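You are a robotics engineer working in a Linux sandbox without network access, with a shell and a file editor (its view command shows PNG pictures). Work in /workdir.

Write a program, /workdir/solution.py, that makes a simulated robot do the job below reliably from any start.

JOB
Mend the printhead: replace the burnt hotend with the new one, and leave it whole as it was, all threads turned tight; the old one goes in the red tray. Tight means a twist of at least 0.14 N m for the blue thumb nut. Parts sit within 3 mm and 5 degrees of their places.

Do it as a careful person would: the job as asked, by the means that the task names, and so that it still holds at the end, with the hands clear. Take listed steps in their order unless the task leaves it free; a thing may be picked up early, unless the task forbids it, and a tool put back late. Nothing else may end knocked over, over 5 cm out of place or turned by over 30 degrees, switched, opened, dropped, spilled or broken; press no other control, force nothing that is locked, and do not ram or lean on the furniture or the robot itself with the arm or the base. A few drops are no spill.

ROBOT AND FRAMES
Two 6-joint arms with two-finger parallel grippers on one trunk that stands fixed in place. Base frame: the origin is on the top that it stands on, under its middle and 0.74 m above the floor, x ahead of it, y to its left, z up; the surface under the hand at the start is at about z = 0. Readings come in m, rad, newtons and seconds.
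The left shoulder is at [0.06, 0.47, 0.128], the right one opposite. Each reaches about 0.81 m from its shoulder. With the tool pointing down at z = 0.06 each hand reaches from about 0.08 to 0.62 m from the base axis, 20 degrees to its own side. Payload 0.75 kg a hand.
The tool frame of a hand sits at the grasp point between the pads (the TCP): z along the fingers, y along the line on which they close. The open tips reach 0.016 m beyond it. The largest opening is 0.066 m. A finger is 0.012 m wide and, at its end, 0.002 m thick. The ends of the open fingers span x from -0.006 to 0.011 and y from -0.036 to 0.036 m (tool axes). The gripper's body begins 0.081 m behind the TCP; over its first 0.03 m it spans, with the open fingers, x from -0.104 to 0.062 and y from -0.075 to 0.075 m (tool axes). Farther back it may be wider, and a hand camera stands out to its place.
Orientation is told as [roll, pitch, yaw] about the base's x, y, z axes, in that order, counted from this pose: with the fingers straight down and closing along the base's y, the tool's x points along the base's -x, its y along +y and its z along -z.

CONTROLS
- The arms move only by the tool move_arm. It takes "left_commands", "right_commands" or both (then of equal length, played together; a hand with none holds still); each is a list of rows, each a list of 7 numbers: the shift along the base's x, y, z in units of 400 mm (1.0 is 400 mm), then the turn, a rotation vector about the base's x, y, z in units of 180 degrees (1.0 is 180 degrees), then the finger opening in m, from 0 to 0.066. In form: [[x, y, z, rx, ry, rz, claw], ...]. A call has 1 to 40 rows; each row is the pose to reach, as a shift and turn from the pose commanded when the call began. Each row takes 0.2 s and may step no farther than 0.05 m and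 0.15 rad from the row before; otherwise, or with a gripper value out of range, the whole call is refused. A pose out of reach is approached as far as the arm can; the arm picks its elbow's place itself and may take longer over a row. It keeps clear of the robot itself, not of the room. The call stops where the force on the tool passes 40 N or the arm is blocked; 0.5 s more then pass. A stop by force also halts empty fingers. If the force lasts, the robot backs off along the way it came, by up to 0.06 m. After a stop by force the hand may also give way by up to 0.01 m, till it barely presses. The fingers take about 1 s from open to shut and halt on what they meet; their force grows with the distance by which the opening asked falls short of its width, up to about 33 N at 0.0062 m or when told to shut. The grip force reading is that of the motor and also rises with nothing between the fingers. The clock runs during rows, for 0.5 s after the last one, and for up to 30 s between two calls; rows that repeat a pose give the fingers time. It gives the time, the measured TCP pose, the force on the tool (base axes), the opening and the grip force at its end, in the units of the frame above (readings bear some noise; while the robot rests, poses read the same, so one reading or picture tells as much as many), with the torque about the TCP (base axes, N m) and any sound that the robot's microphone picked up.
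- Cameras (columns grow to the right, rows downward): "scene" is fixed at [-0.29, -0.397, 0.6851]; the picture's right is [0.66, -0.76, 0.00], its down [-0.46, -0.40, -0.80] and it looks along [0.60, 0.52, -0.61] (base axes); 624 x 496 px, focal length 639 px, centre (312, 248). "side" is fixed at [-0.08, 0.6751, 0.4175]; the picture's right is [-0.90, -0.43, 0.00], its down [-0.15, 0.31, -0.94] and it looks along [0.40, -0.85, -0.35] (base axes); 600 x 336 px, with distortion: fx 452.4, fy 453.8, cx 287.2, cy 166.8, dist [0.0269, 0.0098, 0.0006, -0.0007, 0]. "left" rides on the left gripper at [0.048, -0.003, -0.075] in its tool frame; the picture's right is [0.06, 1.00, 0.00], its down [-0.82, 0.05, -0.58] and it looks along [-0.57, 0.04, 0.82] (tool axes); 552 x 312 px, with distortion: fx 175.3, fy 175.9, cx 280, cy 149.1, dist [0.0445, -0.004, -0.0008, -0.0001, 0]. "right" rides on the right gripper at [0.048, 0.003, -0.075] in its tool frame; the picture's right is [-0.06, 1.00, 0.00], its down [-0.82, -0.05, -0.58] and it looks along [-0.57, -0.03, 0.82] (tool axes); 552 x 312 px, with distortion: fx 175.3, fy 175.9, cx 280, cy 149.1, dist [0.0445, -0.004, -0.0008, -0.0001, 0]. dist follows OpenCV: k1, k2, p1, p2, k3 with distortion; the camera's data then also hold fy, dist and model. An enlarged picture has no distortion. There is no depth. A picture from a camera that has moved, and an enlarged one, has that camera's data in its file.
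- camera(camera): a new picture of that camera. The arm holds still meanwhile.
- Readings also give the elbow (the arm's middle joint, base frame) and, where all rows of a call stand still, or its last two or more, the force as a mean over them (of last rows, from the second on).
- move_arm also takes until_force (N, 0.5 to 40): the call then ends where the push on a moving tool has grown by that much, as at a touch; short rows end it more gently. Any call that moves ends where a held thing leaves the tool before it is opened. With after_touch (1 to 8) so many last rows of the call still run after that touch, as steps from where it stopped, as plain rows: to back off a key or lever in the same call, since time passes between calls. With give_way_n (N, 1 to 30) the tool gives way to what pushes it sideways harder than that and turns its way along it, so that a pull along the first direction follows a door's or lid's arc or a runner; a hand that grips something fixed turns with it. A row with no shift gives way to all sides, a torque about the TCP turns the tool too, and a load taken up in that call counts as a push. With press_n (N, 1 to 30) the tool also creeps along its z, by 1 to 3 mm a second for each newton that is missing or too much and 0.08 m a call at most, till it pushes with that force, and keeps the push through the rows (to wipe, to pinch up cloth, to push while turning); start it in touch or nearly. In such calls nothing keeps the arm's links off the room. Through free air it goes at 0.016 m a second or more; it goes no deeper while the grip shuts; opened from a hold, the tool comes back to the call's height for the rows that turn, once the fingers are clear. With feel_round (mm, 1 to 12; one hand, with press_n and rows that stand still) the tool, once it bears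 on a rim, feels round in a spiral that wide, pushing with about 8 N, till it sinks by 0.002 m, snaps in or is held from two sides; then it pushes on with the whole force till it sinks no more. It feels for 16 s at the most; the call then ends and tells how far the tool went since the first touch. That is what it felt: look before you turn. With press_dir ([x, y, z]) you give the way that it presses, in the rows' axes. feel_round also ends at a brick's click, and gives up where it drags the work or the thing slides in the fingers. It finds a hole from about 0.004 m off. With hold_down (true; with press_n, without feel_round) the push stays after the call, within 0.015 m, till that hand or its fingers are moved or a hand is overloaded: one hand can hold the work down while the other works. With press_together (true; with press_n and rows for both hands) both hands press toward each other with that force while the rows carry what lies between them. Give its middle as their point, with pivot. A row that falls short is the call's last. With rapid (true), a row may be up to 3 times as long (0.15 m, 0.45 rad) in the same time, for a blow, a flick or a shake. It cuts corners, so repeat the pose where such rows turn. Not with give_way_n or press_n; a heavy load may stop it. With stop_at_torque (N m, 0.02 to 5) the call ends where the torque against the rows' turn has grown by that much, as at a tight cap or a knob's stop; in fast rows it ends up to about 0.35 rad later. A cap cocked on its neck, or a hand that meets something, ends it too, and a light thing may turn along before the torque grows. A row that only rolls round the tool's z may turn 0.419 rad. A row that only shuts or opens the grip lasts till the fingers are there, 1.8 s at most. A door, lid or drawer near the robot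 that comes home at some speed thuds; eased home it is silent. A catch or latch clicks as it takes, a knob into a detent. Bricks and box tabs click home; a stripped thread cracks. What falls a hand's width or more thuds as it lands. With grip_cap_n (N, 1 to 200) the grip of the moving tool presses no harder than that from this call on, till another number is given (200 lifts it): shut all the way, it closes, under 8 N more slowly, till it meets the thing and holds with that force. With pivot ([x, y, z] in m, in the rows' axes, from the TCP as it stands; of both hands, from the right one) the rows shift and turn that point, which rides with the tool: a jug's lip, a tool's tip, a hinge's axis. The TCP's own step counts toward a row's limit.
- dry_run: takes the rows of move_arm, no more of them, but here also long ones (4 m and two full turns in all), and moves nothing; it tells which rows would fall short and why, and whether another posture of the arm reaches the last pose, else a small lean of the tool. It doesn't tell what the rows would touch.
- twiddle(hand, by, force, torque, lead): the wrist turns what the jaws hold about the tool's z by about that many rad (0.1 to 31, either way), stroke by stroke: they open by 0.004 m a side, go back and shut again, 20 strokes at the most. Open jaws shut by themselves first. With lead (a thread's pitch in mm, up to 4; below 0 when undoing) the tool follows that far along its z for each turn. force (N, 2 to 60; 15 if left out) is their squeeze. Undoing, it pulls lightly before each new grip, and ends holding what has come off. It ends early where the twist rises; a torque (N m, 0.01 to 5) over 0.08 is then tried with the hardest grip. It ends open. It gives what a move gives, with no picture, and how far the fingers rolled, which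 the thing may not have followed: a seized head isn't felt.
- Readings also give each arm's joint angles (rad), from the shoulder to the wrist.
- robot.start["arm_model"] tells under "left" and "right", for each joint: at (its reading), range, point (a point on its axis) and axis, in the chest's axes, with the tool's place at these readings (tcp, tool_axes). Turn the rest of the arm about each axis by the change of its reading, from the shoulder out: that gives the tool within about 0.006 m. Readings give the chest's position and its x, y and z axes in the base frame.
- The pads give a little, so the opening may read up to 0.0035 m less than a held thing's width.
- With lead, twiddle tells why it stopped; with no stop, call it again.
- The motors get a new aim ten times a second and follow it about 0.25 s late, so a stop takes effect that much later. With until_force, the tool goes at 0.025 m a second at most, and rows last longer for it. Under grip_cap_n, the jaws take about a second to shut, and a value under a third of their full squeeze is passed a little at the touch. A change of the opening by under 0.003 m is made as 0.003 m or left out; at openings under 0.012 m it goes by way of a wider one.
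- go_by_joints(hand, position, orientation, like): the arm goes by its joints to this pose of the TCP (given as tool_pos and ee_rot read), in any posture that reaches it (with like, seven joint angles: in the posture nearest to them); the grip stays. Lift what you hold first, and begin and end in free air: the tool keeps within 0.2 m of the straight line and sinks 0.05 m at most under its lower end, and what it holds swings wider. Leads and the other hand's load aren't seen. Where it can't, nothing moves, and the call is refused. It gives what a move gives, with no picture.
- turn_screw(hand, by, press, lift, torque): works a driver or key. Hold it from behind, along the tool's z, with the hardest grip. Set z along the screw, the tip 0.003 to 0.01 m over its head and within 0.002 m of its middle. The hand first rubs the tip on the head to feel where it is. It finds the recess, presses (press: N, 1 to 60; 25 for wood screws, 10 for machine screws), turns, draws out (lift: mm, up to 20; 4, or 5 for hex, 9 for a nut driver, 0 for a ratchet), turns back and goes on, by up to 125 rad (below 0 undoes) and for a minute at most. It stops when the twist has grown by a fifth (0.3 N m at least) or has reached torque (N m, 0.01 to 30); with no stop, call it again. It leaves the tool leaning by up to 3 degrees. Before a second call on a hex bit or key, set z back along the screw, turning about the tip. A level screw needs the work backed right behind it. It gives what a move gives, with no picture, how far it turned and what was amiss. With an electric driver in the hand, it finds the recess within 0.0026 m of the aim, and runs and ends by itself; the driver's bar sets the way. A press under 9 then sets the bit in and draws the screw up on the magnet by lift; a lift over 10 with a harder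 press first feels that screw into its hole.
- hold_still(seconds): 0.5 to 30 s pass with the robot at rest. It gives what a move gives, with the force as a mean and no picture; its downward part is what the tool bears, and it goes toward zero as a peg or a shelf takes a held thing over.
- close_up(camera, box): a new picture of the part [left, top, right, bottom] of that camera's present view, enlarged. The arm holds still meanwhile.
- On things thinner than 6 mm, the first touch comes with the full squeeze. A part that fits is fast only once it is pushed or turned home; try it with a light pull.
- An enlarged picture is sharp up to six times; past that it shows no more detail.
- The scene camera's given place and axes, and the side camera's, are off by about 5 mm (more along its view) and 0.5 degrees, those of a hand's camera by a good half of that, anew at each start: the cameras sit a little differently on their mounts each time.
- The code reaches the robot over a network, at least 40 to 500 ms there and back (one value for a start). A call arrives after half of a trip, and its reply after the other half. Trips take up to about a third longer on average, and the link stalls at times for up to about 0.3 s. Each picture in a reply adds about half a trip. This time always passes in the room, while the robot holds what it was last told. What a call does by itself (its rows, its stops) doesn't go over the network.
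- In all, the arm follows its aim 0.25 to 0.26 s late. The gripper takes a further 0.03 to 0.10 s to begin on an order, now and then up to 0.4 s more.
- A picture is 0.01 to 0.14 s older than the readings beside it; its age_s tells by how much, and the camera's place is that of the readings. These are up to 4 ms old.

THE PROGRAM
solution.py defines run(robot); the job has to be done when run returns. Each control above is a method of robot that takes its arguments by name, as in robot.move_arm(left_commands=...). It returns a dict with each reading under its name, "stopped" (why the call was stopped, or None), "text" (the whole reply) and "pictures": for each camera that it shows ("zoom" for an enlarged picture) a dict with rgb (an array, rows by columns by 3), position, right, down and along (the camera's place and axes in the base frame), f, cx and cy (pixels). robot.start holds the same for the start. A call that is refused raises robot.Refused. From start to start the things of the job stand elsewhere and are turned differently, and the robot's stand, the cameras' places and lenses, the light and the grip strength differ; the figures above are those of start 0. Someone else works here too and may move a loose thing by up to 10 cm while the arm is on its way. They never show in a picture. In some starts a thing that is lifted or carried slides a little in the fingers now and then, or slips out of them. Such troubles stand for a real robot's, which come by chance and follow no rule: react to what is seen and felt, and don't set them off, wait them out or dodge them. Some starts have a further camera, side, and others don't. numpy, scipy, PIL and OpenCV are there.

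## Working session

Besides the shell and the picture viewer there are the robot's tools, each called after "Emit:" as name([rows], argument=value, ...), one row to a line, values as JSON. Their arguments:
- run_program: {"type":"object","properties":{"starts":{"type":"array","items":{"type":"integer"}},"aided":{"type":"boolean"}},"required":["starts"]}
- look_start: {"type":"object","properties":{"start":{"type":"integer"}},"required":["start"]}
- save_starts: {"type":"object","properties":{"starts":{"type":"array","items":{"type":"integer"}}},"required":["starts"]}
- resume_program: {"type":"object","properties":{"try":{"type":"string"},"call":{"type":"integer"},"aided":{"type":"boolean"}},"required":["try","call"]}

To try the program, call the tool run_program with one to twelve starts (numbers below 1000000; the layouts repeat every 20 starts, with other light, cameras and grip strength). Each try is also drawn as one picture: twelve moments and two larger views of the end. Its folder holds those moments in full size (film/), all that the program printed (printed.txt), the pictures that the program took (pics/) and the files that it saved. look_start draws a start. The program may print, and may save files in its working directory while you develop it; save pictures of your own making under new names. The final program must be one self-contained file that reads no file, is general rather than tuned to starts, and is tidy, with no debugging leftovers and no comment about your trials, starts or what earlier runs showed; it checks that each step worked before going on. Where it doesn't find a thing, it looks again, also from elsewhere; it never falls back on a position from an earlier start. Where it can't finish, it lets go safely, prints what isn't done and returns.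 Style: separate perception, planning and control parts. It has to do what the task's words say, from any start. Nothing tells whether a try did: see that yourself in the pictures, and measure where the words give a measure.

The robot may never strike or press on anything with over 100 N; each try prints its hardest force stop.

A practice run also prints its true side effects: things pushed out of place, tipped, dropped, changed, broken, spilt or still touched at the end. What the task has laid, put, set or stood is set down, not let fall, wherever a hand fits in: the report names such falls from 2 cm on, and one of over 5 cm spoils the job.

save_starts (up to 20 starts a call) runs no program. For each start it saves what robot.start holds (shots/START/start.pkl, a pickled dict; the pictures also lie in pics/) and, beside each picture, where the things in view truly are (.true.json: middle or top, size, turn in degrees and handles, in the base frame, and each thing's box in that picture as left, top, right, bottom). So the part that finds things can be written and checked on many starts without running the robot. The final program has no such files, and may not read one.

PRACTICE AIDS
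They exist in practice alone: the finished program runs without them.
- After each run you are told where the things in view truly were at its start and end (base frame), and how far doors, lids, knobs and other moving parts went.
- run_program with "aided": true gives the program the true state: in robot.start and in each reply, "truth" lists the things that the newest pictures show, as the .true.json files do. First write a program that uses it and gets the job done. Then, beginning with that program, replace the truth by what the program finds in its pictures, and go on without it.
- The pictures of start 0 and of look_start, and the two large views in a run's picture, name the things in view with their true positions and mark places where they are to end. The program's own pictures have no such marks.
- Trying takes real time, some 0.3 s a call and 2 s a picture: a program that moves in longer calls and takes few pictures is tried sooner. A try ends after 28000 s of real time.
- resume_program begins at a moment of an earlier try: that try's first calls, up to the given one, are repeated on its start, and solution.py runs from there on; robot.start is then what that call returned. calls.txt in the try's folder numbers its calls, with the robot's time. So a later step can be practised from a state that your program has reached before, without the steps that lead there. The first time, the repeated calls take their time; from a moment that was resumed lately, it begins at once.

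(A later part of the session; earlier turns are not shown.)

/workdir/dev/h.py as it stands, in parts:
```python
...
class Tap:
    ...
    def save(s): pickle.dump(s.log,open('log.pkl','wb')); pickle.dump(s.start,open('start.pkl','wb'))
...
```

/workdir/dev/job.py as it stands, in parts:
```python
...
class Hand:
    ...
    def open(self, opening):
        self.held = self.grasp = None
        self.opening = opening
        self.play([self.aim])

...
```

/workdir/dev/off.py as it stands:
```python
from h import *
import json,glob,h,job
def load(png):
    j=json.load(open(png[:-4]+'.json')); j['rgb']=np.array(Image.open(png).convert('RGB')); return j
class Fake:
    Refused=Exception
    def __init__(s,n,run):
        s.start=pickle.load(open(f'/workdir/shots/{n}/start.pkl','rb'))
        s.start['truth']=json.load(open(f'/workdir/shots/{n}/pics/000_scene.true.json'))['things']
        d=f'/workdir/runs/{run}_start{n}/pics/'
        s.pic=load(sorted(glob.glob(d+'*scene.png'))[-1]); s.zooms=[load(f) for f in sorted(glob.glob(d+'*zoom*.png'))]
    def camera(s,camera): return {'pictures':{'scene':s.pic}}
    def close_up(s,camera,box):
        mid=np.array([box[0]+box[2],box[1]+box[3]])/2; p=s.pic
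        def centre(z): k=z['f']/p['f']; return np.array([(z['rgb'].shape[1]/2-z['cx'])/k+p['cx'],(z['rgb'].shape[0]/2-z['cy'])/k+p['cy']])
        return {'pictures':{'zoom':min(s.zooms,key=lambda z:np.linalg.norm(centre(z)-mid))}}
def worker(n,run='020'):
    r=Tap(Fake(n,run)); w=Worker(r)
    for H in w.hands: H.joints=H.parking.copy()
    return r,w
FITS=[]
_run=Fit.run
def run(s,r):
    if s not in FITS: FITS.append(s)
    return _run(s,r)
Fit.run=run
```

Emit:
run_program(starts=[324,330,331,332,333,334,335,336,337,338,339])

```text
start 324: the program ran to its end; ended at 1090 s after 763 calls; force stops 0; side effects: none; picture: runs/045_start324/film.png
truly, at the start (base frame, m): new hotend middle [0.22, 0.076, 0.023], turned -7.0 degrees; orange fan cover middle [0.285, -0.03, 0.087], turned -90.0 degrees; blue thumb nut middle [0.285, 0.008, 0.108], turned -90.0 degrees; blue thumb nut middle [0.285, -0.068, 0.108], turned -90.0 degrees; burnt hotend middle [0.285, -0.03, 0.074], turned -90.0 degrees; head scrap top [0.27, -0.235, 0.016], turned -90.0 degrees; red tray middle [0.27, -0.235, 0.024], turned -90.0 degrees; printhead middle [0.285, -0.03, 0.06], turned -90.0 degrees; printhead kit board middle [0.3, -0.03, 0.019], turned -90.0 degrees; leaflet middle [0.574, -0.145, 0.133], turned -88.0 degrees; blue cloth middle [0.314, 0.415, 0.023], its own corners [[0.237, 0.438, 0.001], [0.244, 0.326, 0.007], [0.391, 0.449, 0.001], [0.298, 0.476, 0.018]], 21% lying open
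truly, at the end (base frame, m): new hotend middle [0.286, -0.03, 0.074], turned -21.0 degrees; orange fan cover middle [0.286, -0.029, 0.087], turned -90.0 degrees; blue thumb nut middle [0.285, 0.008, 0.108], turned 101.0 degrees; blue thumb nut middle [0.286, -0.068, 0.108], turned -116.0 degrees; burnt hotend middle [0.276, -0.234, 0.027], turned -1.0 degrees; head scrap top [0.27, -0.235, 0.016], turned -90.0 degrees; blue cloth middle [0.314, 0.415, 0.023], its own corners [[0.237, 0.438, 0.001], [0.244, 0.326, 0.007], [0.391, 0.449, 0.001], [0.298, 0.476, 0.018]], 21% lying open; red tray middle [0.27, -0.235, 0.024], turned -90.0 degrees
The hotend is replaced, the cover is on and both nuts are tight.

start 330: the program ran to its end; ended at 981 s after 761 calls; force stops 0; side effects: none; picture: runs/045_start330/film.png
truly, at the start (base frame, m): new hotend middle [0.224, 0.173, 0.023], turned -128.0 degrees; orange fan cover middle [0.285, 0.02, 0.087], turned -90.0 degrees; blue thumb nut middle [0.285, 0.058, 0.108], turned -90.0 degrees; blue thumb nut middle [0.285, -0.018, 0.108], turned -90.0 degrees; burnt hotend middle [0.285, 0.02, 0.074], turned -90.0 degrees; head scrap top [0.27, -0.185, 0.016], turned -90.0 degrees; printhead middle [0.285, 0.02, 0.06], turned -90.0 degrees; printhead kit board middle [0.3, 0.02, 0.019], turned -90.0 degrees; red tray middle [0.27, -0.185, 0.024], turned -90.0 degrees; leaflet middle [0.557, -0.043, 0.133], turned -93.0 degrees; blue cloth middle [0.314, 0.465, 0.023], its own corners [[0.237, 0.488, 0.001], [0.244, 0.376, 0.007], [0.391, 0.499, 0.001], [0.298, 0.526, 0.018]], 21% lying open
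truly, at the end (base frame, m): new hotend middle [0.285, 0.02, 0.074], turned 10.0 degrees; orange fan cover middle [0.285, 0.02, 0.087], turned -90.0 degrees; blue thumb nut middle [0.285, 0.058, 0.108], turned 85.0 degrees; blue thumb nut middle [0.285, -0.018, 0.108], turned -75.0 degrees; burnt hotend middle [0.277, -0.184, 0.027], turned -1.0 degrees; head scrap top [0.27, -0.185, 0.016], turned -90.0 degrees; blue cloth middle [0.314, 0.465, 0.023], its own corners [[0.237, 0.488, 0.001], [0.244, 0.376, 0.007], [0.391, 0.499, 0.001], [0.298, 0.526, 0.018]], 21% lying open; leaflet middle [0.594, -0.9, 0.333], turned -90.0 degrees
The hotend is replaced, the cover is on and both nuts are tight.

start 331: the program ran to its end; ended at 970 s after 829 calls; force stops 0; side effects: none; picture: runs/045_start331/film.png
truly, at the start (base frame, m): new hotend middle [0.076, 0.078, 0.011], turned 89.0 degrees; orange fan cover middle [0.235, 0.07, 0.087], turned -90.0 degrees; blue thumb nut middle [0.235, 0.108, 0.108], turned -90.0 degrees; blue thumb nut middle [0.235, 0.032, 0.108], turned -90.0 degrees; burnt hotend middle [0.235, 0.07, 0.074], turned -90.0 degrees; head scrap top [0.22, -0.135, 0.016], turned -90.0 degrees; printhead middle [0.235, 0.07, 0.06], turned -90.0 degrees; red tray middle [0.22, -0.135, 0.024], turned -90.0 degrees; printhead kit board middle [0.25, 0.07, 0.019], turned -90.0 degrees; leaflet middle [0.515, -0.02, 0.133], turned -90.0 degrees; blue cloth middle [0.264, 0.515, 0.023], its own corners [[0.187, 0.539, 0.001], [0.194, 0.426, 0.007], [0.341, 0.549, 0.001], [0.248, 0.576, 0.018]], 21% lying open
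truly, at the end (base frame, m): new hotend middle [0.235, 0.07, 0.074], turned -169.0 degrees; orange fan cover middle [0.235, 0.07, 0.087], turned -90.0 degrees; blue thumb nut middle [0.235, 0.108, 0.108], turned 162.0 degrees; blue thumb nut middle [0.235, 0.032, 0.108], turned 101.0 degrees; burnt hotend middle [0.219, -0.141, 0.027], turned -90.0 degrees; head scrap top [0.22, -0.135, 0.016], turned -90.0 degrees; blue cloth middle [0.264, 0.515, 0.023], its own corners [[0.187, 0.539, 0.001], [0.194, 0.426, 0.007], [0.341, 0.549, 0.001], [0.248, 0.576, 0.018]], 21% lying open; leaflet middle [0.544, -0.85, 0.333], turned -90.0 degrees
Trouble: the fan cover slid in the fingers.
Trouble: the new hotend slid in the fingers.
The hotend is replaced, the cover is on and both nuts are tight.

start 332: the program ran to its end; ended at 1009 s after 797 calls; force stops 0; side effects: none; picture: runs/045_start332/film.png
truly, at the start (base frame, m): new hotend middle [0.148, 0.193, 0.011], turned 84.0 degrees; orange fan cover middle [0.285, 0.02, 0.087], turned -90.0 degrees; blue thumb nut middle [0.285, 0.058, 0.108], turned -90.0 degrees; blue thumb nut middle [0.285, -0.018, 0.108], turned -90.0 degrees; burnt hotend middle [0.285, 0.02, 0.074], turned -90.0 degrees; head scrap top [0.27, -0.185, 0.016], turned -90.0 degrees; printhead middle [0.285, 0.02, 0.06], turned -90.0 degrees; printhead kit board middle [0.3, 0.02, 0.019], turned -90.0 degrees; red tray middle [0.27, -0.185, 0.024], turned -90.0 degrees; leaflet middle [0.603, -0.044, 0.133], turned -88.0 degrees; blue cloth middle [0.314, 0.465, 0.023], its own corners [[0.237, 0.489, 0.001], [0.244, 0.376, 0.007], [0.391, 0.499, 0.001], [0.298, 0.526, 0.018]], 21% lying open
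truly, at the end (base frame, m): new hotend middle [0.286, 0.02, 0.074], turned -102.0 degrees; orange fan cover middle [0.286, 0.02, 0.087], turned -90.0 degrees; blue thumb nut middle [0.286, 0.058, 0.108], turned 91.0 degrees; blue thumb nut middle [0.286, -0.018, 0.108], turned -76.0 degrees; burnt hotend middle [0.265, -0.183, 0.027], turned 180.0 degrees; head scrap top [0.271, -0.184, 0.016], turned -90.0 degrees; blue cloth middle [0.314, 0.465, 0.023], its own corners [[0.237, 0.489, 0.001], [0.244, 0.376, 0.007], [0.391, 0.499, 0.001], [0.298, 0.526, 0.018]], 21% lying open; leaflet middle [0.594, -0.9, 0.333], turned -90.0 degrees; red tray middle [0.271, -0.184, 0.024], turned -90.0 degrees
The hotend is replaced, the cover is on and both nuts are tight.

start 333: the program ran to its end; ended at 1109 s after 450 calls; force stops 0; side effects: none; picture: runs/045_start333/film.png
truly, at the start (base frame, m): new hotend middle [0.028, 0.231, 0.011], turned -10.0 degrees; orange fan cover middle [0.235, 0.02, 0.087], turned -90.0 degrees; blue thumb nut middle [0.235, 0.058, 0.108], turned -90.0 degrees; blue thumb nut middle [0.235, -0.018, 0.108], turned -90.0 degrees; burnt hotend middle [0.235, 0.02, 0.074], turned -90.0 degrees; head scrap top [0.22, -0.185, 0.016], turned -90.0 degrees; printhead middle [0.235, 0.02, 0.06], turned -90.0 degrees; printhead kit board middle [0.25, 0.02, 0.019], turned -90.0 degrees; leaflet middle [0.53, 0.011, 0.133], turned -95.0 degrees; red tray middle [0.22, -0.185, 0.024], turned -90.0 degrees; blue cloth middle [0.264, 0.465, 0.023], its own corners [[0.187, 0.489, 0.001], [0.194, 0.376, 0.007], [0.341, 0.499, 0.001], [0.248, 0.526, 0.018]], 21% lying open
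truly, at the end (base frame, m): new hotend middle [0.011, 0.339, 0.011], turned 23.0 degrees; orange fan cover middle [0.278, 0.211, 0.027], turned -120.0 degrees; blue thumb nut middle [0.229, 0.128, 0.019], turned -102.0 degrees; blue thumb nut middle [0.279, -0.086, 0.019], turned -146.0 degrees; burnt hotend middle [0.219, -0.178, 0.027], turned 90.0 degrees; head scrap top [0.22, -0.185, 0.016], turned -90.0 degrees; blue cloth middle [0.264, 0.465, 0.023], its own corners [[0.187, 0.489, 0.001], [0.194, 0.376, 0.007], [0.341, 0.499, 0.001], [0.248, 0.526, 0.018]], 21% lying open; leaflet middle [0.544, -0.9, 0.333], turned -90.0 degrees; red tray middle [0.22, -0.185, 0.024], turned -90.0 degrees
Trouble: the new hotend is not where it was expected.
Trouble: the arm stopped: stopped in row 1 (left hand): the held thing left the tool; the commanded pose is now the measured one.
Trouble: neither hand can move the new hotend.
Trouble: neither hand can move the new hotend.
Trouble: neither hand can move the new hotend.
Trouble: neither hand can move the new hotend.
Trouble: neither hand can move the new hotend.
Trouble: neither hand can move the new hotend.
Trouble: neither hand can move the new hotend.
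Trouble: neither hand can move the new hotend.
Trouble: neither hand can move the new hotend.
Trouble: neither hand can move the new hotend.
Trouble: neither hand can move the new hotend.
Trouble: neither hand can move the new hotend.
Not done: fit the new hotend; fit the fan cover; screw a thumb nut tight; screw a thumb nut tight

start 334: the program ran to its end; ended at 1183 s after 860 calls; force stops 0; side effects: none; picture: runs/045_start334/film.png
truly, at the start (base frame, m): new hotend middle [0.228, 0.206, 0.023], turned 140.0 degrees; orange fan cover middle [0.285, 0.02, 0.087], turned -90.0 degrees; blue thumb nut middle [0.285, 0.058, 0.108], turned -90.0 degrees; blue thumb nut middle [0.285, -0.018, 0.108], turned -90.0 degrees; burnt hotend middle [0.285, 0.02, 0.074], turned -90.0 degrees; head scrap top [0.27, -0.185, 0.016], turned -90.0 degrees; red tray middle [0.27, -0.185, 0.024], turned -90.0 degrees; printhead middle [0.285, 0.02, 0.06], turned -90.0 degrees; printhead kit board middle [0.3, 0.02, 0.019], turned -90.0 degrees; leaflet middle [0.599, -0.075, 0.133], turned -84.0 degrees; blue cloth middle [0.314, 0.465, 0.023], its own corners [[0.237, 0.488, 0.001], [0.244, 0.376, 0.007], [0.391, 0.499, 0.001], [0.298, 0.526, 0.018]], 21% lying open
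truly, at the end (base frame, m): new hotend middle [0.285, 0.019, 0.074], turned 138.0 degrees; orange fan cover middle [0.285, 0.019, 0.087], turned -90.0 degrees; blue thumb nut middle [0.285, 0.058, 0.108], turned 48.0 degrees; blue thumb nut middle [0.285, -0.018, 0.108], turned 27.0 degrees; burnt hotend middle [0.274, -0.183, 0.027], turned 0.0 degrees; head scrap top [0.27, -0.185, 0.016], turned -90.0 degrees; blue cloth middle [0.314, 0.465, 0.023], its own corners [[0.237, 0.488, 0.001], [0.244, 0.376, 0.007], [0.391, 0.499, 0.001], [0.298, 0.526, 0.018]], 21% lying open; leaflet middle [0.594, -0.9, 0.333], turned -90.0 degrees; red tray middle [0.27, -0.185, 0.024], turned -90.0 degrees
Trouble: the fan cover slid in the fingers.
Trouble: the fan cover slid in the fingers.
Trouble: the arm stopped: stopped in row 8 (left hand): the held thing left the tool; the commanded pose is now the measured one.
The hotend is replaced, the cover is on and both nuts are tight.

start 335: the program ran to its end; ended at 1013 s after 809 calls; force stops 0; side effects: none; picture: runs/045_start335/film.png
truly, at the start (base frame, m): new hotend middle [0.215, -0.029, 0.023], turned -167.0 degrees; orange fan cover middle [0.235, 0.07, 0.087], turned -90.0 degrees; blue thumb nut middle [0.235, 0.108, 0.108], turned -90.0 degrees; blue thumb nut middle [0.235, 0.032, 0.108], turned -90.0 degrees; burnt hotend middle [0.235, 0.07, 0.074], turned -90.0 degrees; head scrap top [0.22, -0.135, 0.016], turned -90.0 degrees; printhead middle [0.235, 0.07, 0.06], turned -90.0 degrees; printhead kit board middle [0.25, 0.07, 0.019], turned -90.0 degrees; leaflet middle [0.497, 0.062, 0.133], turned -88.0 degrees; red tray middle [0.22, -0.135, 0.024], turned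 -90.0 degrees; blue cloth middle [0.264, 0.515, 0.023], its own corners [[0.187, 0.539, 0.001], [0.194, 0.426, 0.007], [0.341, 0.549, 0.001], [0.248, 0.576, 0.018]], 21% lying open
truly, at the end (base frame, m): new hotend middle [0.235, 0.071, 0.074], turned -152.0 degrees; orange fan cover middle [0.235, 0.071, 0.087], turned -90.0 degrees; blue thumb nut middle [0.235, 0.109, 0.108], turned 107.0 degrees; blue thumb nut middle [0.235, 0.033, 0.108], turned 100.0 degrees; burnt hotend middle [0.219, -0.132, 0.027], turned 90.0 degrees; head scrap top [0.22, -0.134, 0.016], turned -90.0 degrees; blue cloth middle [0.264, 0.515, 0.023], its own corners [[0.187, 0.539, 0.001], [0.194, 0.426, 0.007], [0.341, 0.549, 0.001], [0.248, 0.576, 0.018]], 21% lying open; leaflet middle [0.544, -0.85, 0.333], turned -90.0 degrees
The hotend is replaced, the cover is on and both nuts are tight.

start 336: the program ran to its end; ended at 1391 s after 884 calls; force stops 0; side effects: none; picture: runs/045_start336/film.png
truly, at the start (base frame, m): new hotend middle [0.217, 0.171, 0.023], turned -17.0 degrees; orange fan cover middle [0.285, 0.02, 0.087], turned -90.0 degrees; blue thumb nut middle [0.285, 0.058, 0.108], turned -90.0 degrees; blue thumb nut middle [0.285, -0.018, 0.108], turned -90.0 degrees; burnt hotend middle [0.285, 0.02, 0.074], turned -90.0 degrees; head scrap top [0.27, -0.185, 0.016], turned -90.0 degrees; red tray middle [0.27, -0.185, 0.024], turned -90.0 degrees; printhead middle [0.285, 0.02, 0.06], turned -90.0 degrees; printhead kit board middle [0.3, 0.02, 0.019], turned -90.0 degrees; leaflet middle [0.598, -0.089, 0.133], turned -87.0 degrees; blue cloth middle [0.314, 0.465, 0.023], its own corners [[0.237, 0.489, 0.001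], [0.244, 0.376, 0.007], [0.391, 0.499, 0.001], [0.298, 0.526, 0.018]], 21% lying open
truly, at the end (base frame, m): new hotend middle [0.285, 0.02, 0.074], turned -34.0 degrees; orange fan cover middle [0.286, 0.02, 0.087], turned -90.0 degrees; blue thumb nut middle [0.286, 0.058, 0.108], turned -30.0 degrees; blue thumb nut middle [0.285, -0.018, 0.108], turned -68.0 degrees; burnt hotend middle [0.277, -0.184, 0.027], turned -1.0 degrees; head scrap top [0.27, -0.185, 0.016], turned -90.0 degrees; blue cloth middle [0.314, 0.465, 0.023], its own corners [[0.237, 0.489, 0.001], [0.244, 0.376, 0.007], [0.391, 0.499, 0.001], [0.298, 0.526, 0.018]], 21% lying open; leaflet middle [0.594, -0.9, 0.333], turned -90.0 degrees
Trouble: the thumb nut slid in the fingers.
Trouble: the fan cover slid in the fingers.
Trouble: the new hotend slid in the fingers.
The hotend is replaced, the cover is on and both nuts are tight.

start 337: the program ran to its end; ended at 1310 s after 798 calls; force stops 0; side effects: none; picture: runs/045_start337/film.png
truly, at the start (base frame, m): new hotend middle [0.228, 0.259, 0.024], turned 78.0 degrees; orange fan cover middle [0.235, 0.07, 0.087], turned -90.0 degrees; blue thumb nut middle [0.235, 0.108, 0.108], turned -90.0 degrees; blue thumb nut middle [0.235, 0.032, 0.108], turned -90.0 degrees; burnt hotend middle [0.235, 0.07, 0.074], turned -90.0 degrees; head scrap top [0.22, -0.135, 0.016], turned -90.0 degrees; printhead middle [0.235, 0.07, 0.06], turned -90.0 degrees; red tray middle [0.22, -0.135, 0.024], turned -90.0 degrees; printhead kit board middle [0.25, 0.07, 0.019], turned -90.0 degrees; leaflet middle [0.52, 0.071, 0.133], turned -82.0 degrees; blue cloth middle [0.264, 0.515, 0.023], its own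 corners [[0.187, 0.538, 0.001], [0.194, 0.426, 0.007], [0.341, 0.549, 0.001], [0.248, 0.576, 0.018]], 21% lying open
truly, at the end (base frame, m): new hotend middle [0.235, 0.069, 0.074], turned -11.0 degrees; orange fan cover middle [0.235, 0.07, 0.087], turned -91.0 degrees; blue thumb nut middle [0.235, 0.108, 0.108], turned 106.0 degrees; blue thumb nut middle [0.235, 0.032, 0.108], turned 99.0 degrees; burnt hotend middle [0.219, -0.141, 0.027], turned -90.0 degrees; head scrap top [0.22, -0.135, 0.016], turned -90.0 degrees; blue cloth middle [0.264, 0.515, 0.023], its own corners [[0.187, 0.538, 0.001], [0.194, 0.426, 0.007], [0.341, 0.549, 0.001], [0.248, 0.576, 0.018]], 21% lying open; leaflet middle [0.544, -0.85, 0.333], turned -90.0 degrees
The hotend is replaced, the cover is on and both nuts are tight.

start 338: the program ran to its end; ended at 1111 s after 857 calls; force stops 0; side effects: none; picture: runs/045_start338/film.png
truly, at the start (base frame, m): new hotend middle [0.261, 0.149, 0.023], turned -44.0 degrees; orange fan cover middle [0.285, 0.02, 0.087], turned -90.0 degrees; blue thumb nut middle [0.285, 0.058, 0.108], turned -90.0 degrees; blue thumb nut middle [0.285, -0.018, 0.108], turned -90.0 degrees; burnt hotend middle [0.285, 0.02, 0.074], turned -90.0 degrees; head scrap top [0.27, -0.185, 0.016], turned -90.0 degrees; printhead middle [0.285, 0.02, 0.06], turned -90.0 degrees; red tray middle [0.27, -0.185, 0.024], turned -90.0 degrees; printhead kit board middle [0.3, 0.02, 0.019], turned -90.0 degrees; leaflet middle [0.574, 0.072, 0.133], turned -96.0 degrees; blue cloth middle [0.314, 0.465, 0.023], its own corners [[0.237, 0.488, 0.001], [0.244, 0.376, 0.007], [0.391, 0.499, 0.001], [0.298, 0.526, 0.018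]], 21% lying open
truly, at the end (base frame, m): new hotend middle [0.285, 0.02, 0.074], turned 57.0 degrees; orange fan cover middle [0.285, 0.02, 0.087], turned -90.0 degrees; blue thumb nut middle [0.285, 0.058, 0.108], turned -61.0 degrees; blue thumb nut middle [0.285, -0.018, 0.108], turned 100.0 degrees; burnt hotend middle [0.269, -0.179, 0.027], turned 90.0 degrees; head scrap top [0.27, -0.185, 0.016], turned -90.0 degrees; blue cloth middle [0.314, 0.465, 0.023], its own corners [[0.237, 0.488, 0.001], [0.244, 0.376, 0.007], [0.391, 0.499, 0.001], [0.298, 0.526, 0.018]], 21% lying open; leaflet middle [0.594, -0.9, 0.333], turned -90.0 degrees; red tray middle [0.27, -0.185, 0.024], turned -90.0 degrees
Trouble: the new hotend is not where it was expected.
Trouble: the fan cover slid in the fingers.
The hotend is replaced, the cover is on and both nuts are tight.

start 339: the program ran to its end; ended at 922 s after 737 calls; force stops 0; side effects: none; picture: runs/045_start339/film.png
truly, at the start (base frame, m): new hotend middle [0.104, 0.117, 0.011], turned 36.0 degrees; orange fan cover middle [0.235, 0.07, 0.087], turned -90.0 degrees; blue thumb nut middle [0.235, 0.108, 0.108], turned -90.0 degrees; blue thumb nut middle [0.235, 0.032, 0.108], turned -90.0 degrees; burnt hotend middle [0.235, 0.07, 0.074], turned -90.0 degrees; head scrap top [0.22, -0.135, 0.016], turned -90.0 degrees; printhead middle [0.235, 0.07, 0.06], turned -90.0 degrees; red tray middle [0.22, -0.135, 0.024], turned -90.0 degrees; printhead kit board middle [0.25, 0.07, 0.019], turned -90.0 degrees; leaflet middle [0.541, -0.027, 0.133], turned -91.0 degrees; blue cloth middle [0.264, 0.515, 0.023], its own corners [[0.187, 0.538, 0.001], [0.194,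 0.426, 0.007], [0.341, 0.549, 0.001], [0.248, 0.576, 0.018]], 21% lying open
truly, at the end (base frame, m): new hotend middle [0.236, 0.069, 0.074], turned -146.0 degrees; orange fan cover middle [0.236, 0.07, 0.087], turned -90.0 degrees; blue thumb nut middle [0.235, 0.108, 0.108], turned 100.0 degrees; blue thumb nut middle [0.235, 0.032, 0.108], turned 91.0 degrees; burnt hotend middle [0.219, -0.129, 0.027], turned 90.0 degrees; head scrap top [0.22, -0.135, 0.016], turned -90.0 degrees; blue cloth middle [0.264, 0.515, 0.023], its own corners [[0.187, 0.538, 0.001], [0.194, 0.426, 0.007], [0.341, 0.549, 0.001], [0.248, 0.576, 0.018]], 21% lying open; leaflet middle [0.544, -0.85, 0.333], turned -90.0 degrees
The hotend is replaced, the cover is on and both nuts are tight.
```

View /workdir/runs/045_start333/film.png

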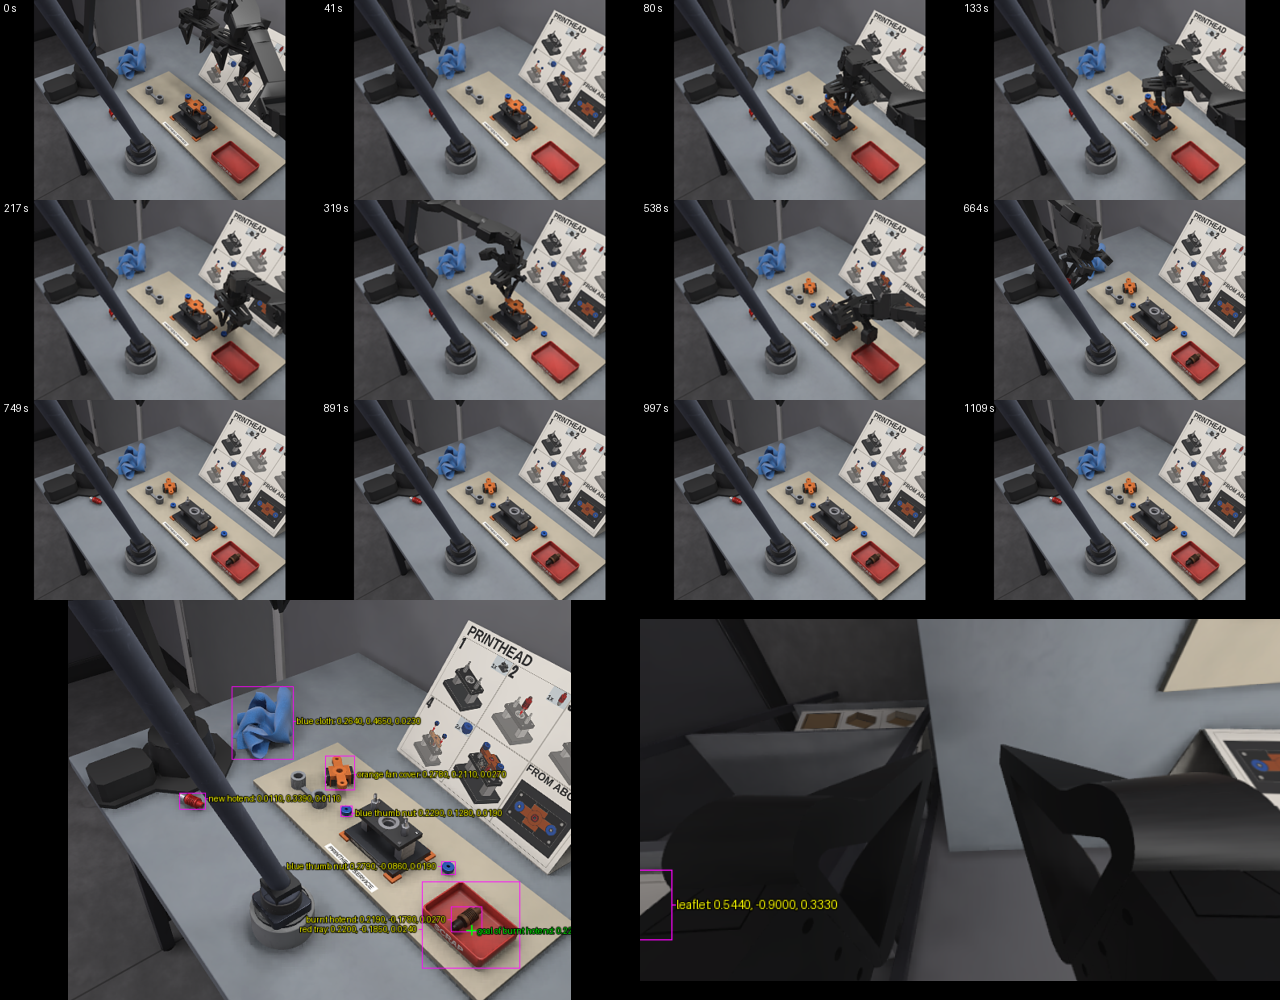

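View /workdir/runs/045_start336/film.png

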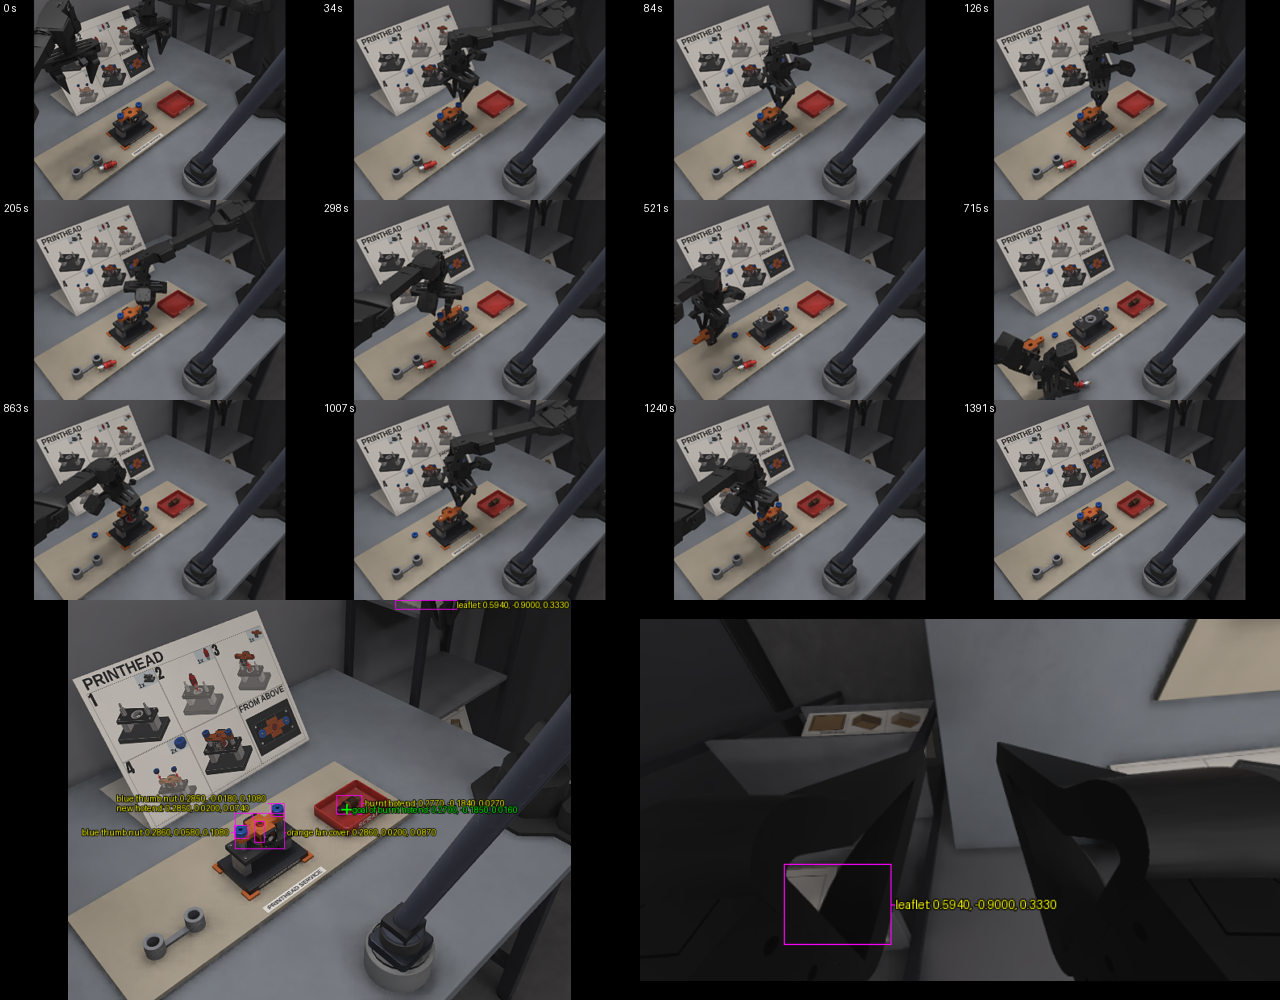

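```bash
cd /workdir
awk 'NR>=270 && NR<=372' runs/045_start333/calls.txt | cut -c1-110 | grep -v close_up
```

```text
272 528.2 s move_arm
273 529.6 s move_arm
274 530.0 s camera
277 534.1 s move_arm
278 535.4 s move_arm
279 537.2 s move_arm
280 537.6 s camera
283 540.8 s move_arm
284 542.1 s move_arm
285 544.6 s move_arm
286 545.1 s camera
289 556.5 s move_arm
290 559.7 s move_arm
291 560.1 s camera
294 564.6 s move_arm
296 567.2 s move_arm
297 567.7 s camera
300 572.3 s move_arm
301 572.8 s camera
304 576.2 s move_arm
305 578.4 s move_arm
306 579.0 s camera
309 590.1 s move_arm
310 593.8 s move_arm
318 599.1 s camera
320 632.2 s move_arm
321 632.6 s camera
324 636.5 s move_arm
325 637.9 s move_arm
326 639.9 s move_arm
327 640.3 s camera
330 643.5 s move_arm
331 645.3 s move_arm
332 647.2 s move_arm
333 647.7 s camera
336 657.5 s move_arm
337 657.9 s camera
340 664.0 s camera
342 666.5 s move_arm
348 700.6 s move_arm
349 702.2 s move_arm
350 707.8 s move_arm
351 709.0 s go_by_joints
352 710.1 s go_by_joints
353 710.5 s camera
361 716.0 s camera
363 748.9 s camera
371 784.4 s camera
```

```bash
cd /workdir; sed -n '300,362p' runs/045_start333/calls.txt | tr '\n' ';' | cut -c1-2000; echo; ls runs/045_start333/pics/*.png | awk -F/ '{print $NF}' | sort -n | awk -F_ '$1>=300 && $1<=366' | tr '\n' ' '; cat mont.py
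```

```text
300 572.3 s move_arm;301 572.8 s camera;302 573.5 s close_up;303 574.1 s close_up;304 576.2 s move_arm;305 578.4 s move_arm;306 579.0 s camera;307 579.7 s close_up;308 580.3 s close_up;309 590.1 s move_arm;310 593.8 s move_arm;311 594.2 s close_up;312 595.0 s close_up;313 595.6 s close_up;314 596.3 s close_up;315 597.0 s close_up;316 597.7 s close_up;317 598.4 s close_up;318 599.1 s camera;319 604.0 s close_up;320 632.2 s move_arm;321 632.6 s camera;322 633.5 s close_up;323 634.1 s close_up;324 636.5 s move_arm;325 637.9 s move_arm;326 639.9 s move_arm;327 640.3 s camera;328 640.9 s close_up;329 641.6 s close_up;330 643.5 s move_arm;331 645.3 s move_arm;332 647.2 s move_arm;333 647.7 s camera;334 648.3 s close_up;335 649.0 s close_up;336 657.5 s move_arm;337 657.9 s camera;338 658.8 s close_up;339 659.4 s close_up;340 664.0 s camera;341 664.7 s close_up;342 666.5 s move_arm;343 666.9 s close_up;344 667.6 s close_up;345 668.2 s close_up;346 668.9 s close_up;347 669.6 s close_up;348 700.6 s move_arm;349 702.2 s move_arm;350 707.8 s move_arm;351 709.0 s go_by_joints;352 710.1 s go_by_joints;353 710.5 s camera;354 711.2 s close_up;355 712.0 s close_up;356 712.7 s close_up;357 713.3 s close_up;358 714.0 s close_up;359 714.6 s close_up;360 715.3 s close_up;361 716.0 s camera;362 718.2 s close_up;

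301_left.png 302_zoom.png 303_zoom.png 306_zoom.png 307_zoom.png 308_zoom.png 309_zoom.png 310_zoom.png 313_right.png 314_zoom.png 315_zoom.png 319_right.png 321_zoom.png 322_zoom.png 326_right.png 327_zoom.png 328_zoom.png 331_right.png 332_zoom.png 333_zoom.png 335_zoom.png 338_right.png 339_zoom.png 340_zoom.png 342_right.png 343_zoom.png 344_zoom.png 347_right.png 348_zoom.png 349_zoom.png 352_zoom.png 353_zoom.png 354_zoom.png 355_zoom.png 356_zoom.png 357_zoom.png 359_zoom.png 360_scene.png 361_zoom.png 364_left.png 365_zoom.png 366_zoom.png import sys
from PIL import Image, ImageDraw
def mont(files,out,cols=3,scale=1.0,label=True):
    ims=[Image.open(f).convert('RGB') if isinstance(f,str) else f for f in files]
    if scale!=1: ims=[im.resize((int(im.width*scale),int(im.height*scale)),Image.LANCZOS) for im in ims]
    w=max(i.width for i in ims);h=max(i.height for i in ims)
    rows=(len(ims)+cols-1)//cols
    W=Image.new('RGB',(w*min(cols,len(ims)),h*rows))
    d=ImageDraw.Draw(W)
    for i,im in enumerate(ims):
        W.paste(im,(w*(i%cols),h*(i//cols)))
        if label and isinstance(files[i],str): d.text((w*(i%cols)+3,h*(i//cols)+3),files[i].split('/')[-1],fill=(255,255,0))
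    W.save(out)
if __name__=='__main__':
    mont(sys.argv[4:],sys.argv[1],int(sys.argv[2]),float(sys.argv[3]))
```

```bash
cd /workdir; P=runs/045_start333/pics; L=$(ls $P/*.png | awk -F/ '{print $NF}' | sort -n | awk -F_ '$1>=360 && $1<=425' | tr '\n' ' '); echo $L
python3 - <<'E'
import glob,os,json,sys
from PIL import Image,ImageDraw
import numpy as np
P=sorted(glob.glob('/workdir/runs/045_start333/pics/*.png'),key=lambda p:int(os.path.basename(p).split('_')[0]))
P=[p for p in P if 360<=int(os.path.basename(p).split('_')[0])<=412][:30]
W=Image.new('RGB',(6*300,5*200)); d=ImageDraw.Draw(W)
for i,p in enumerate(P):
    im=Image.open(p).convert('RGB'); im=Image.fromarray((255*(np.asarray(im)/255.)**.7).astype('uint8')); im.thumbnail((298,198)); W.paste(im,(300*(i%6),200*(i//6))); d.text((300*(i%6)+3,200*(i//6)+3),os.path.basename(p),fill=(255,255,0))
W.save('/workdir/view/a333.jpg',quality=88)
E
```

```text
360_scene.png 361_zoom.png 364_left.png 365_zoom.png 366_zoom.png 370_left.png 371_zoom.png 372_zoom.png 376_left.png 377_zoom.png 378_zoom.png 380_left.png 381_zoom.png 382_zoom.png 383_scene.png 384_zoom.png 386_zoom.png 387_zoom.png 388_zoom.png 389_zoom.png 390_zoom.png 397_scene.png 398_zoom.png 399_zoom.png 400_zoom.png 401_zoom.png 402_zoom.png 403_zoom.png 404_zoom.png 405_scene.png 406_zoom.png 407_scene.png 408_zoom.png 409_zoom.png 410_zoom.png 411_zoom.png 412_zoom.png 413_zoom.png 414_zoom.png 415_scene.png 416_zoom.png 417_zoom.png 418_zoom.png 419_zoom.png 420_zoom.png 421_zoom.png 422_zoom.png 423_scene.png 424_zoom.png 425_zoom.png
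```

View /workdir/view/a333.jpg

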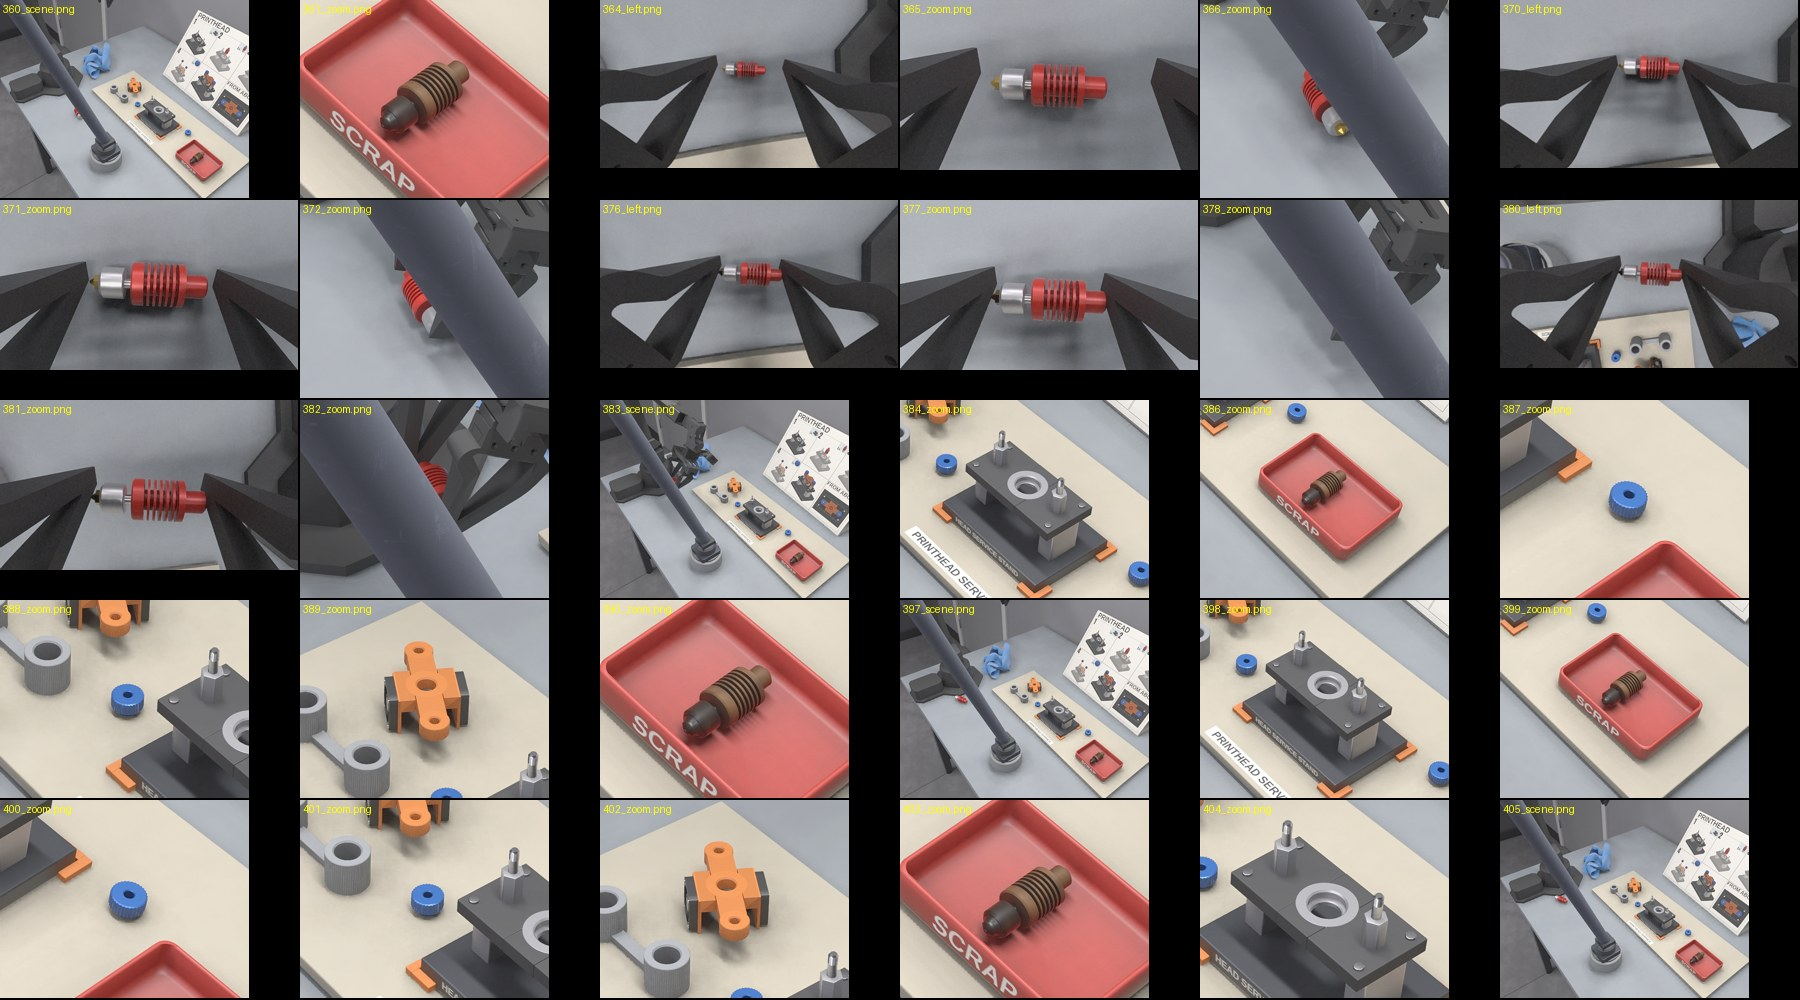

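```bash
cd /workdir/dev; export OMP_NUM_THREADS=1 OPENBLAS_NUM_THREADS=1; cat t13.py | head -30; cat t76.py | head -50; grep -h "<reach>.*new hotend\|TROUBLE" ../runs/03[1-8]_start{13,113,133}/log.txt ../runs/040*/log.txt 2>/dev/null | cut -c1-150; cat ../runs/039_start313/printed.txt
```

```text
from off import *
# planner check on all 20 layouts from the truth
def bench(n):
    r,w=worker(1); T=json.load(open(f'/workdir/shots/{n}/pics/000_scene.true.json'))['things']
    for c in ('side','left','right'):
        try: T+=json.load(open(f'/workdir/shots/{n}/pics/000_{c}.true.json'))['things']
        except Exception: pass
    d={t['name']:t for t in T}
    b=w.bench=w.eyes.bench=Bench(pose([*d['printhead']['centre'][:2],0.012]))
    tray=[t for k,t in d.items() if 'tray' in k][0]
    b.tray.pose=pose([*tray['centre'][:2],0.012]); h=d['new hotend']
    b.new.pose=pose(h['centre'],turn(Z*(h['yaw']+YAW0)*DEG)@LYING); b.loose=[b.tray,b.new]
    cam=pickle.load(open(f'/workdir/shots/{n}/start.pkl','rb'))['pictures']['scene']['position']
    w.planner=Planner(b,w.hands,np.array(cam)); return w
YAW0=0
if __name__=='__main__':
  for n in (1,2,3,6,13,19):
    r,w=worker(n); b=w.bench=w.eyes.survey(); v=w.eyes.shoot(w.eyes.scene_view())
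    ok=[w.eyes.find(p,v) for p in (b.tray,b.new)]
    t=[t for t in r.start['truth'] if t['name']=='new hotend'][0]
    print(n,ok,b.new.position/MM,np.degrees(np.arctan2(*b.new.axis[1::-1])).round(),t['centre'],t['yaw'])
"""t76.py k... : the tight-spot call of lay_anew on the hard ones"""
from t75 import *
def one(k):
    w,part,d=case(k); b,P=w.bench,w.planner; t0=time.time()
    pl=P.free_places(part,part.kind.rests[0]); T=P.transfer(part,part.pose,pl); how='plain'
    if T.hand is None: T=P.transfer(part,part.pose,pl,approaches=STRAIGHT+MAKESHIFTS,grace=1); how='tight'
    s='FAIL'
    if T.hand:
        H=T.hand; room=P.room(H,H.chain.posture(T.tool),(T.width-2*MM,T.opening),[part])+1.5*MM
        H.joints=H.parking.copy(); H.width=T.opening; P.route(H,shifted(T.tool,Z*.045)); H.joints=H.chain.posture(T.tool); H.take(part); b.remove(part); H.width=T.width
        s=f'{how} {T.cost:.1f} w{T.width/MM:.0f} o{T.opening/MM:.0f} room {room/MM:.1f} put {P.place_for_load(H,pl) is not None}'
    return k,(part.position/MM).round()[:2],s,f'{time.time()-t0:.0f}s'
if __name__=='__main__':
    with Pool(2) as Q:
        for r in Q.imap(one,map(int,sys.argv[1:])): print(*r,flush=True)
 323   441 <reach> left new hotend lean 35 wrist az 49 cam down open 54
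 364   506 <reach> left new hotend lean 25 wrist az 35 cam up open 36
 406   563 <reach> left new hotend lean 25 wrist az 30 cam up open 36
 450   622 <reach> left new hotend lean 40 wrist az 60 cam down open 36
 316   469 <reach> left new hotend lean 35 wrist az 50 cam down open 54
 357   537 <reach> left new hotend lean 39 wrist az 61 cam down open 36
 414   593 TROUBLE injected after push_home
 545   735 TROUBLE a pose is out of reach
 545   735 TROUBLE a pose is out of reach
 547   739 TROUBLE injected drop
 579   842 TROUBLE injected drop
 605   905 TROUBLE the thumb nut does not lie as it seemed to
 628   945 TROUBLE the fingers did not close on the thumb nut
   8     4 <reach> left new hotend lean 15 wrist az 85 cam up open 66
  50    77 <reach> left new hotend lean 15 wrist az 0 cam up open 66
  87   130 <reach> left new hotend lean 21 wrist az 1 cam down open 27
 124   190 <reach> left new hotend lean 0 wrist az 31 cam down open 66
 161   248 <reach> left new hotend lean 35 wrist az -180 cam up open 21
 197   307 <reach> left new hotend lean 10 wrist az -176 cam down open 66
  12     4 <reach> right new hotend lean 10 wrist az -78 cam down open 27
  53    83 <reach> right new hotend lean 5 wrist az -150 cam up open 66
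  94   142 <reach> right new hotend lean 10 wrist az -120 cam down open 21
 133   190 <reach> right new hotend lean 0 wrist az 59 cam up open 66
   8     4 <reach> left new hotend lean 0 wrist az -40 cam down open 66
  15    37 TROUBLE the new hotend is not where it was expected
  16    37 TROUBLE the new hotend is not where it was expected
  24    48 <reach> left new hotend lean 25 wrist az 60 cam up open 27
  62   125 <reach> left new hotend lean 0 wrist az -150 cam down open 66
  99   180 <reach> left new hotend lean 0 wrist az 0 cam up open 21
 135   236 <reach> left new hotend lean 0 wrist az 90 cam down open 66
   8     4 <reach> left new hotend lean 0 wrist az 32 cam up open 66
  47    62 <reach> left new hotend lean 0 wrist az 1 cam down open 66
  83   111 <reach> left new hotend lean 1 wrist az 1 cam down open 27
  88   131 TROUBLE the new hotend is not where it was expected
  90   131 TROUBLE the new hotend is not where it was expected
  96   146 <reach> left new hotend lean 0 wrist az 93 cam down open 66
 132   200 <reach> left new hotend lean 10 wrist az 2 cam down open 21
 170   258 <reach> left new hotend lean 0 wrist az 90 cam up open 66
Trouble: the arm stopped: stopped in row 5 (left hand): the held thing left the tool; the commanded pose is now the measured one.
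Trouble: the thumb nut is not where it was expected.
The hotend is replaced, the cover is on and both nuts are tight.
```

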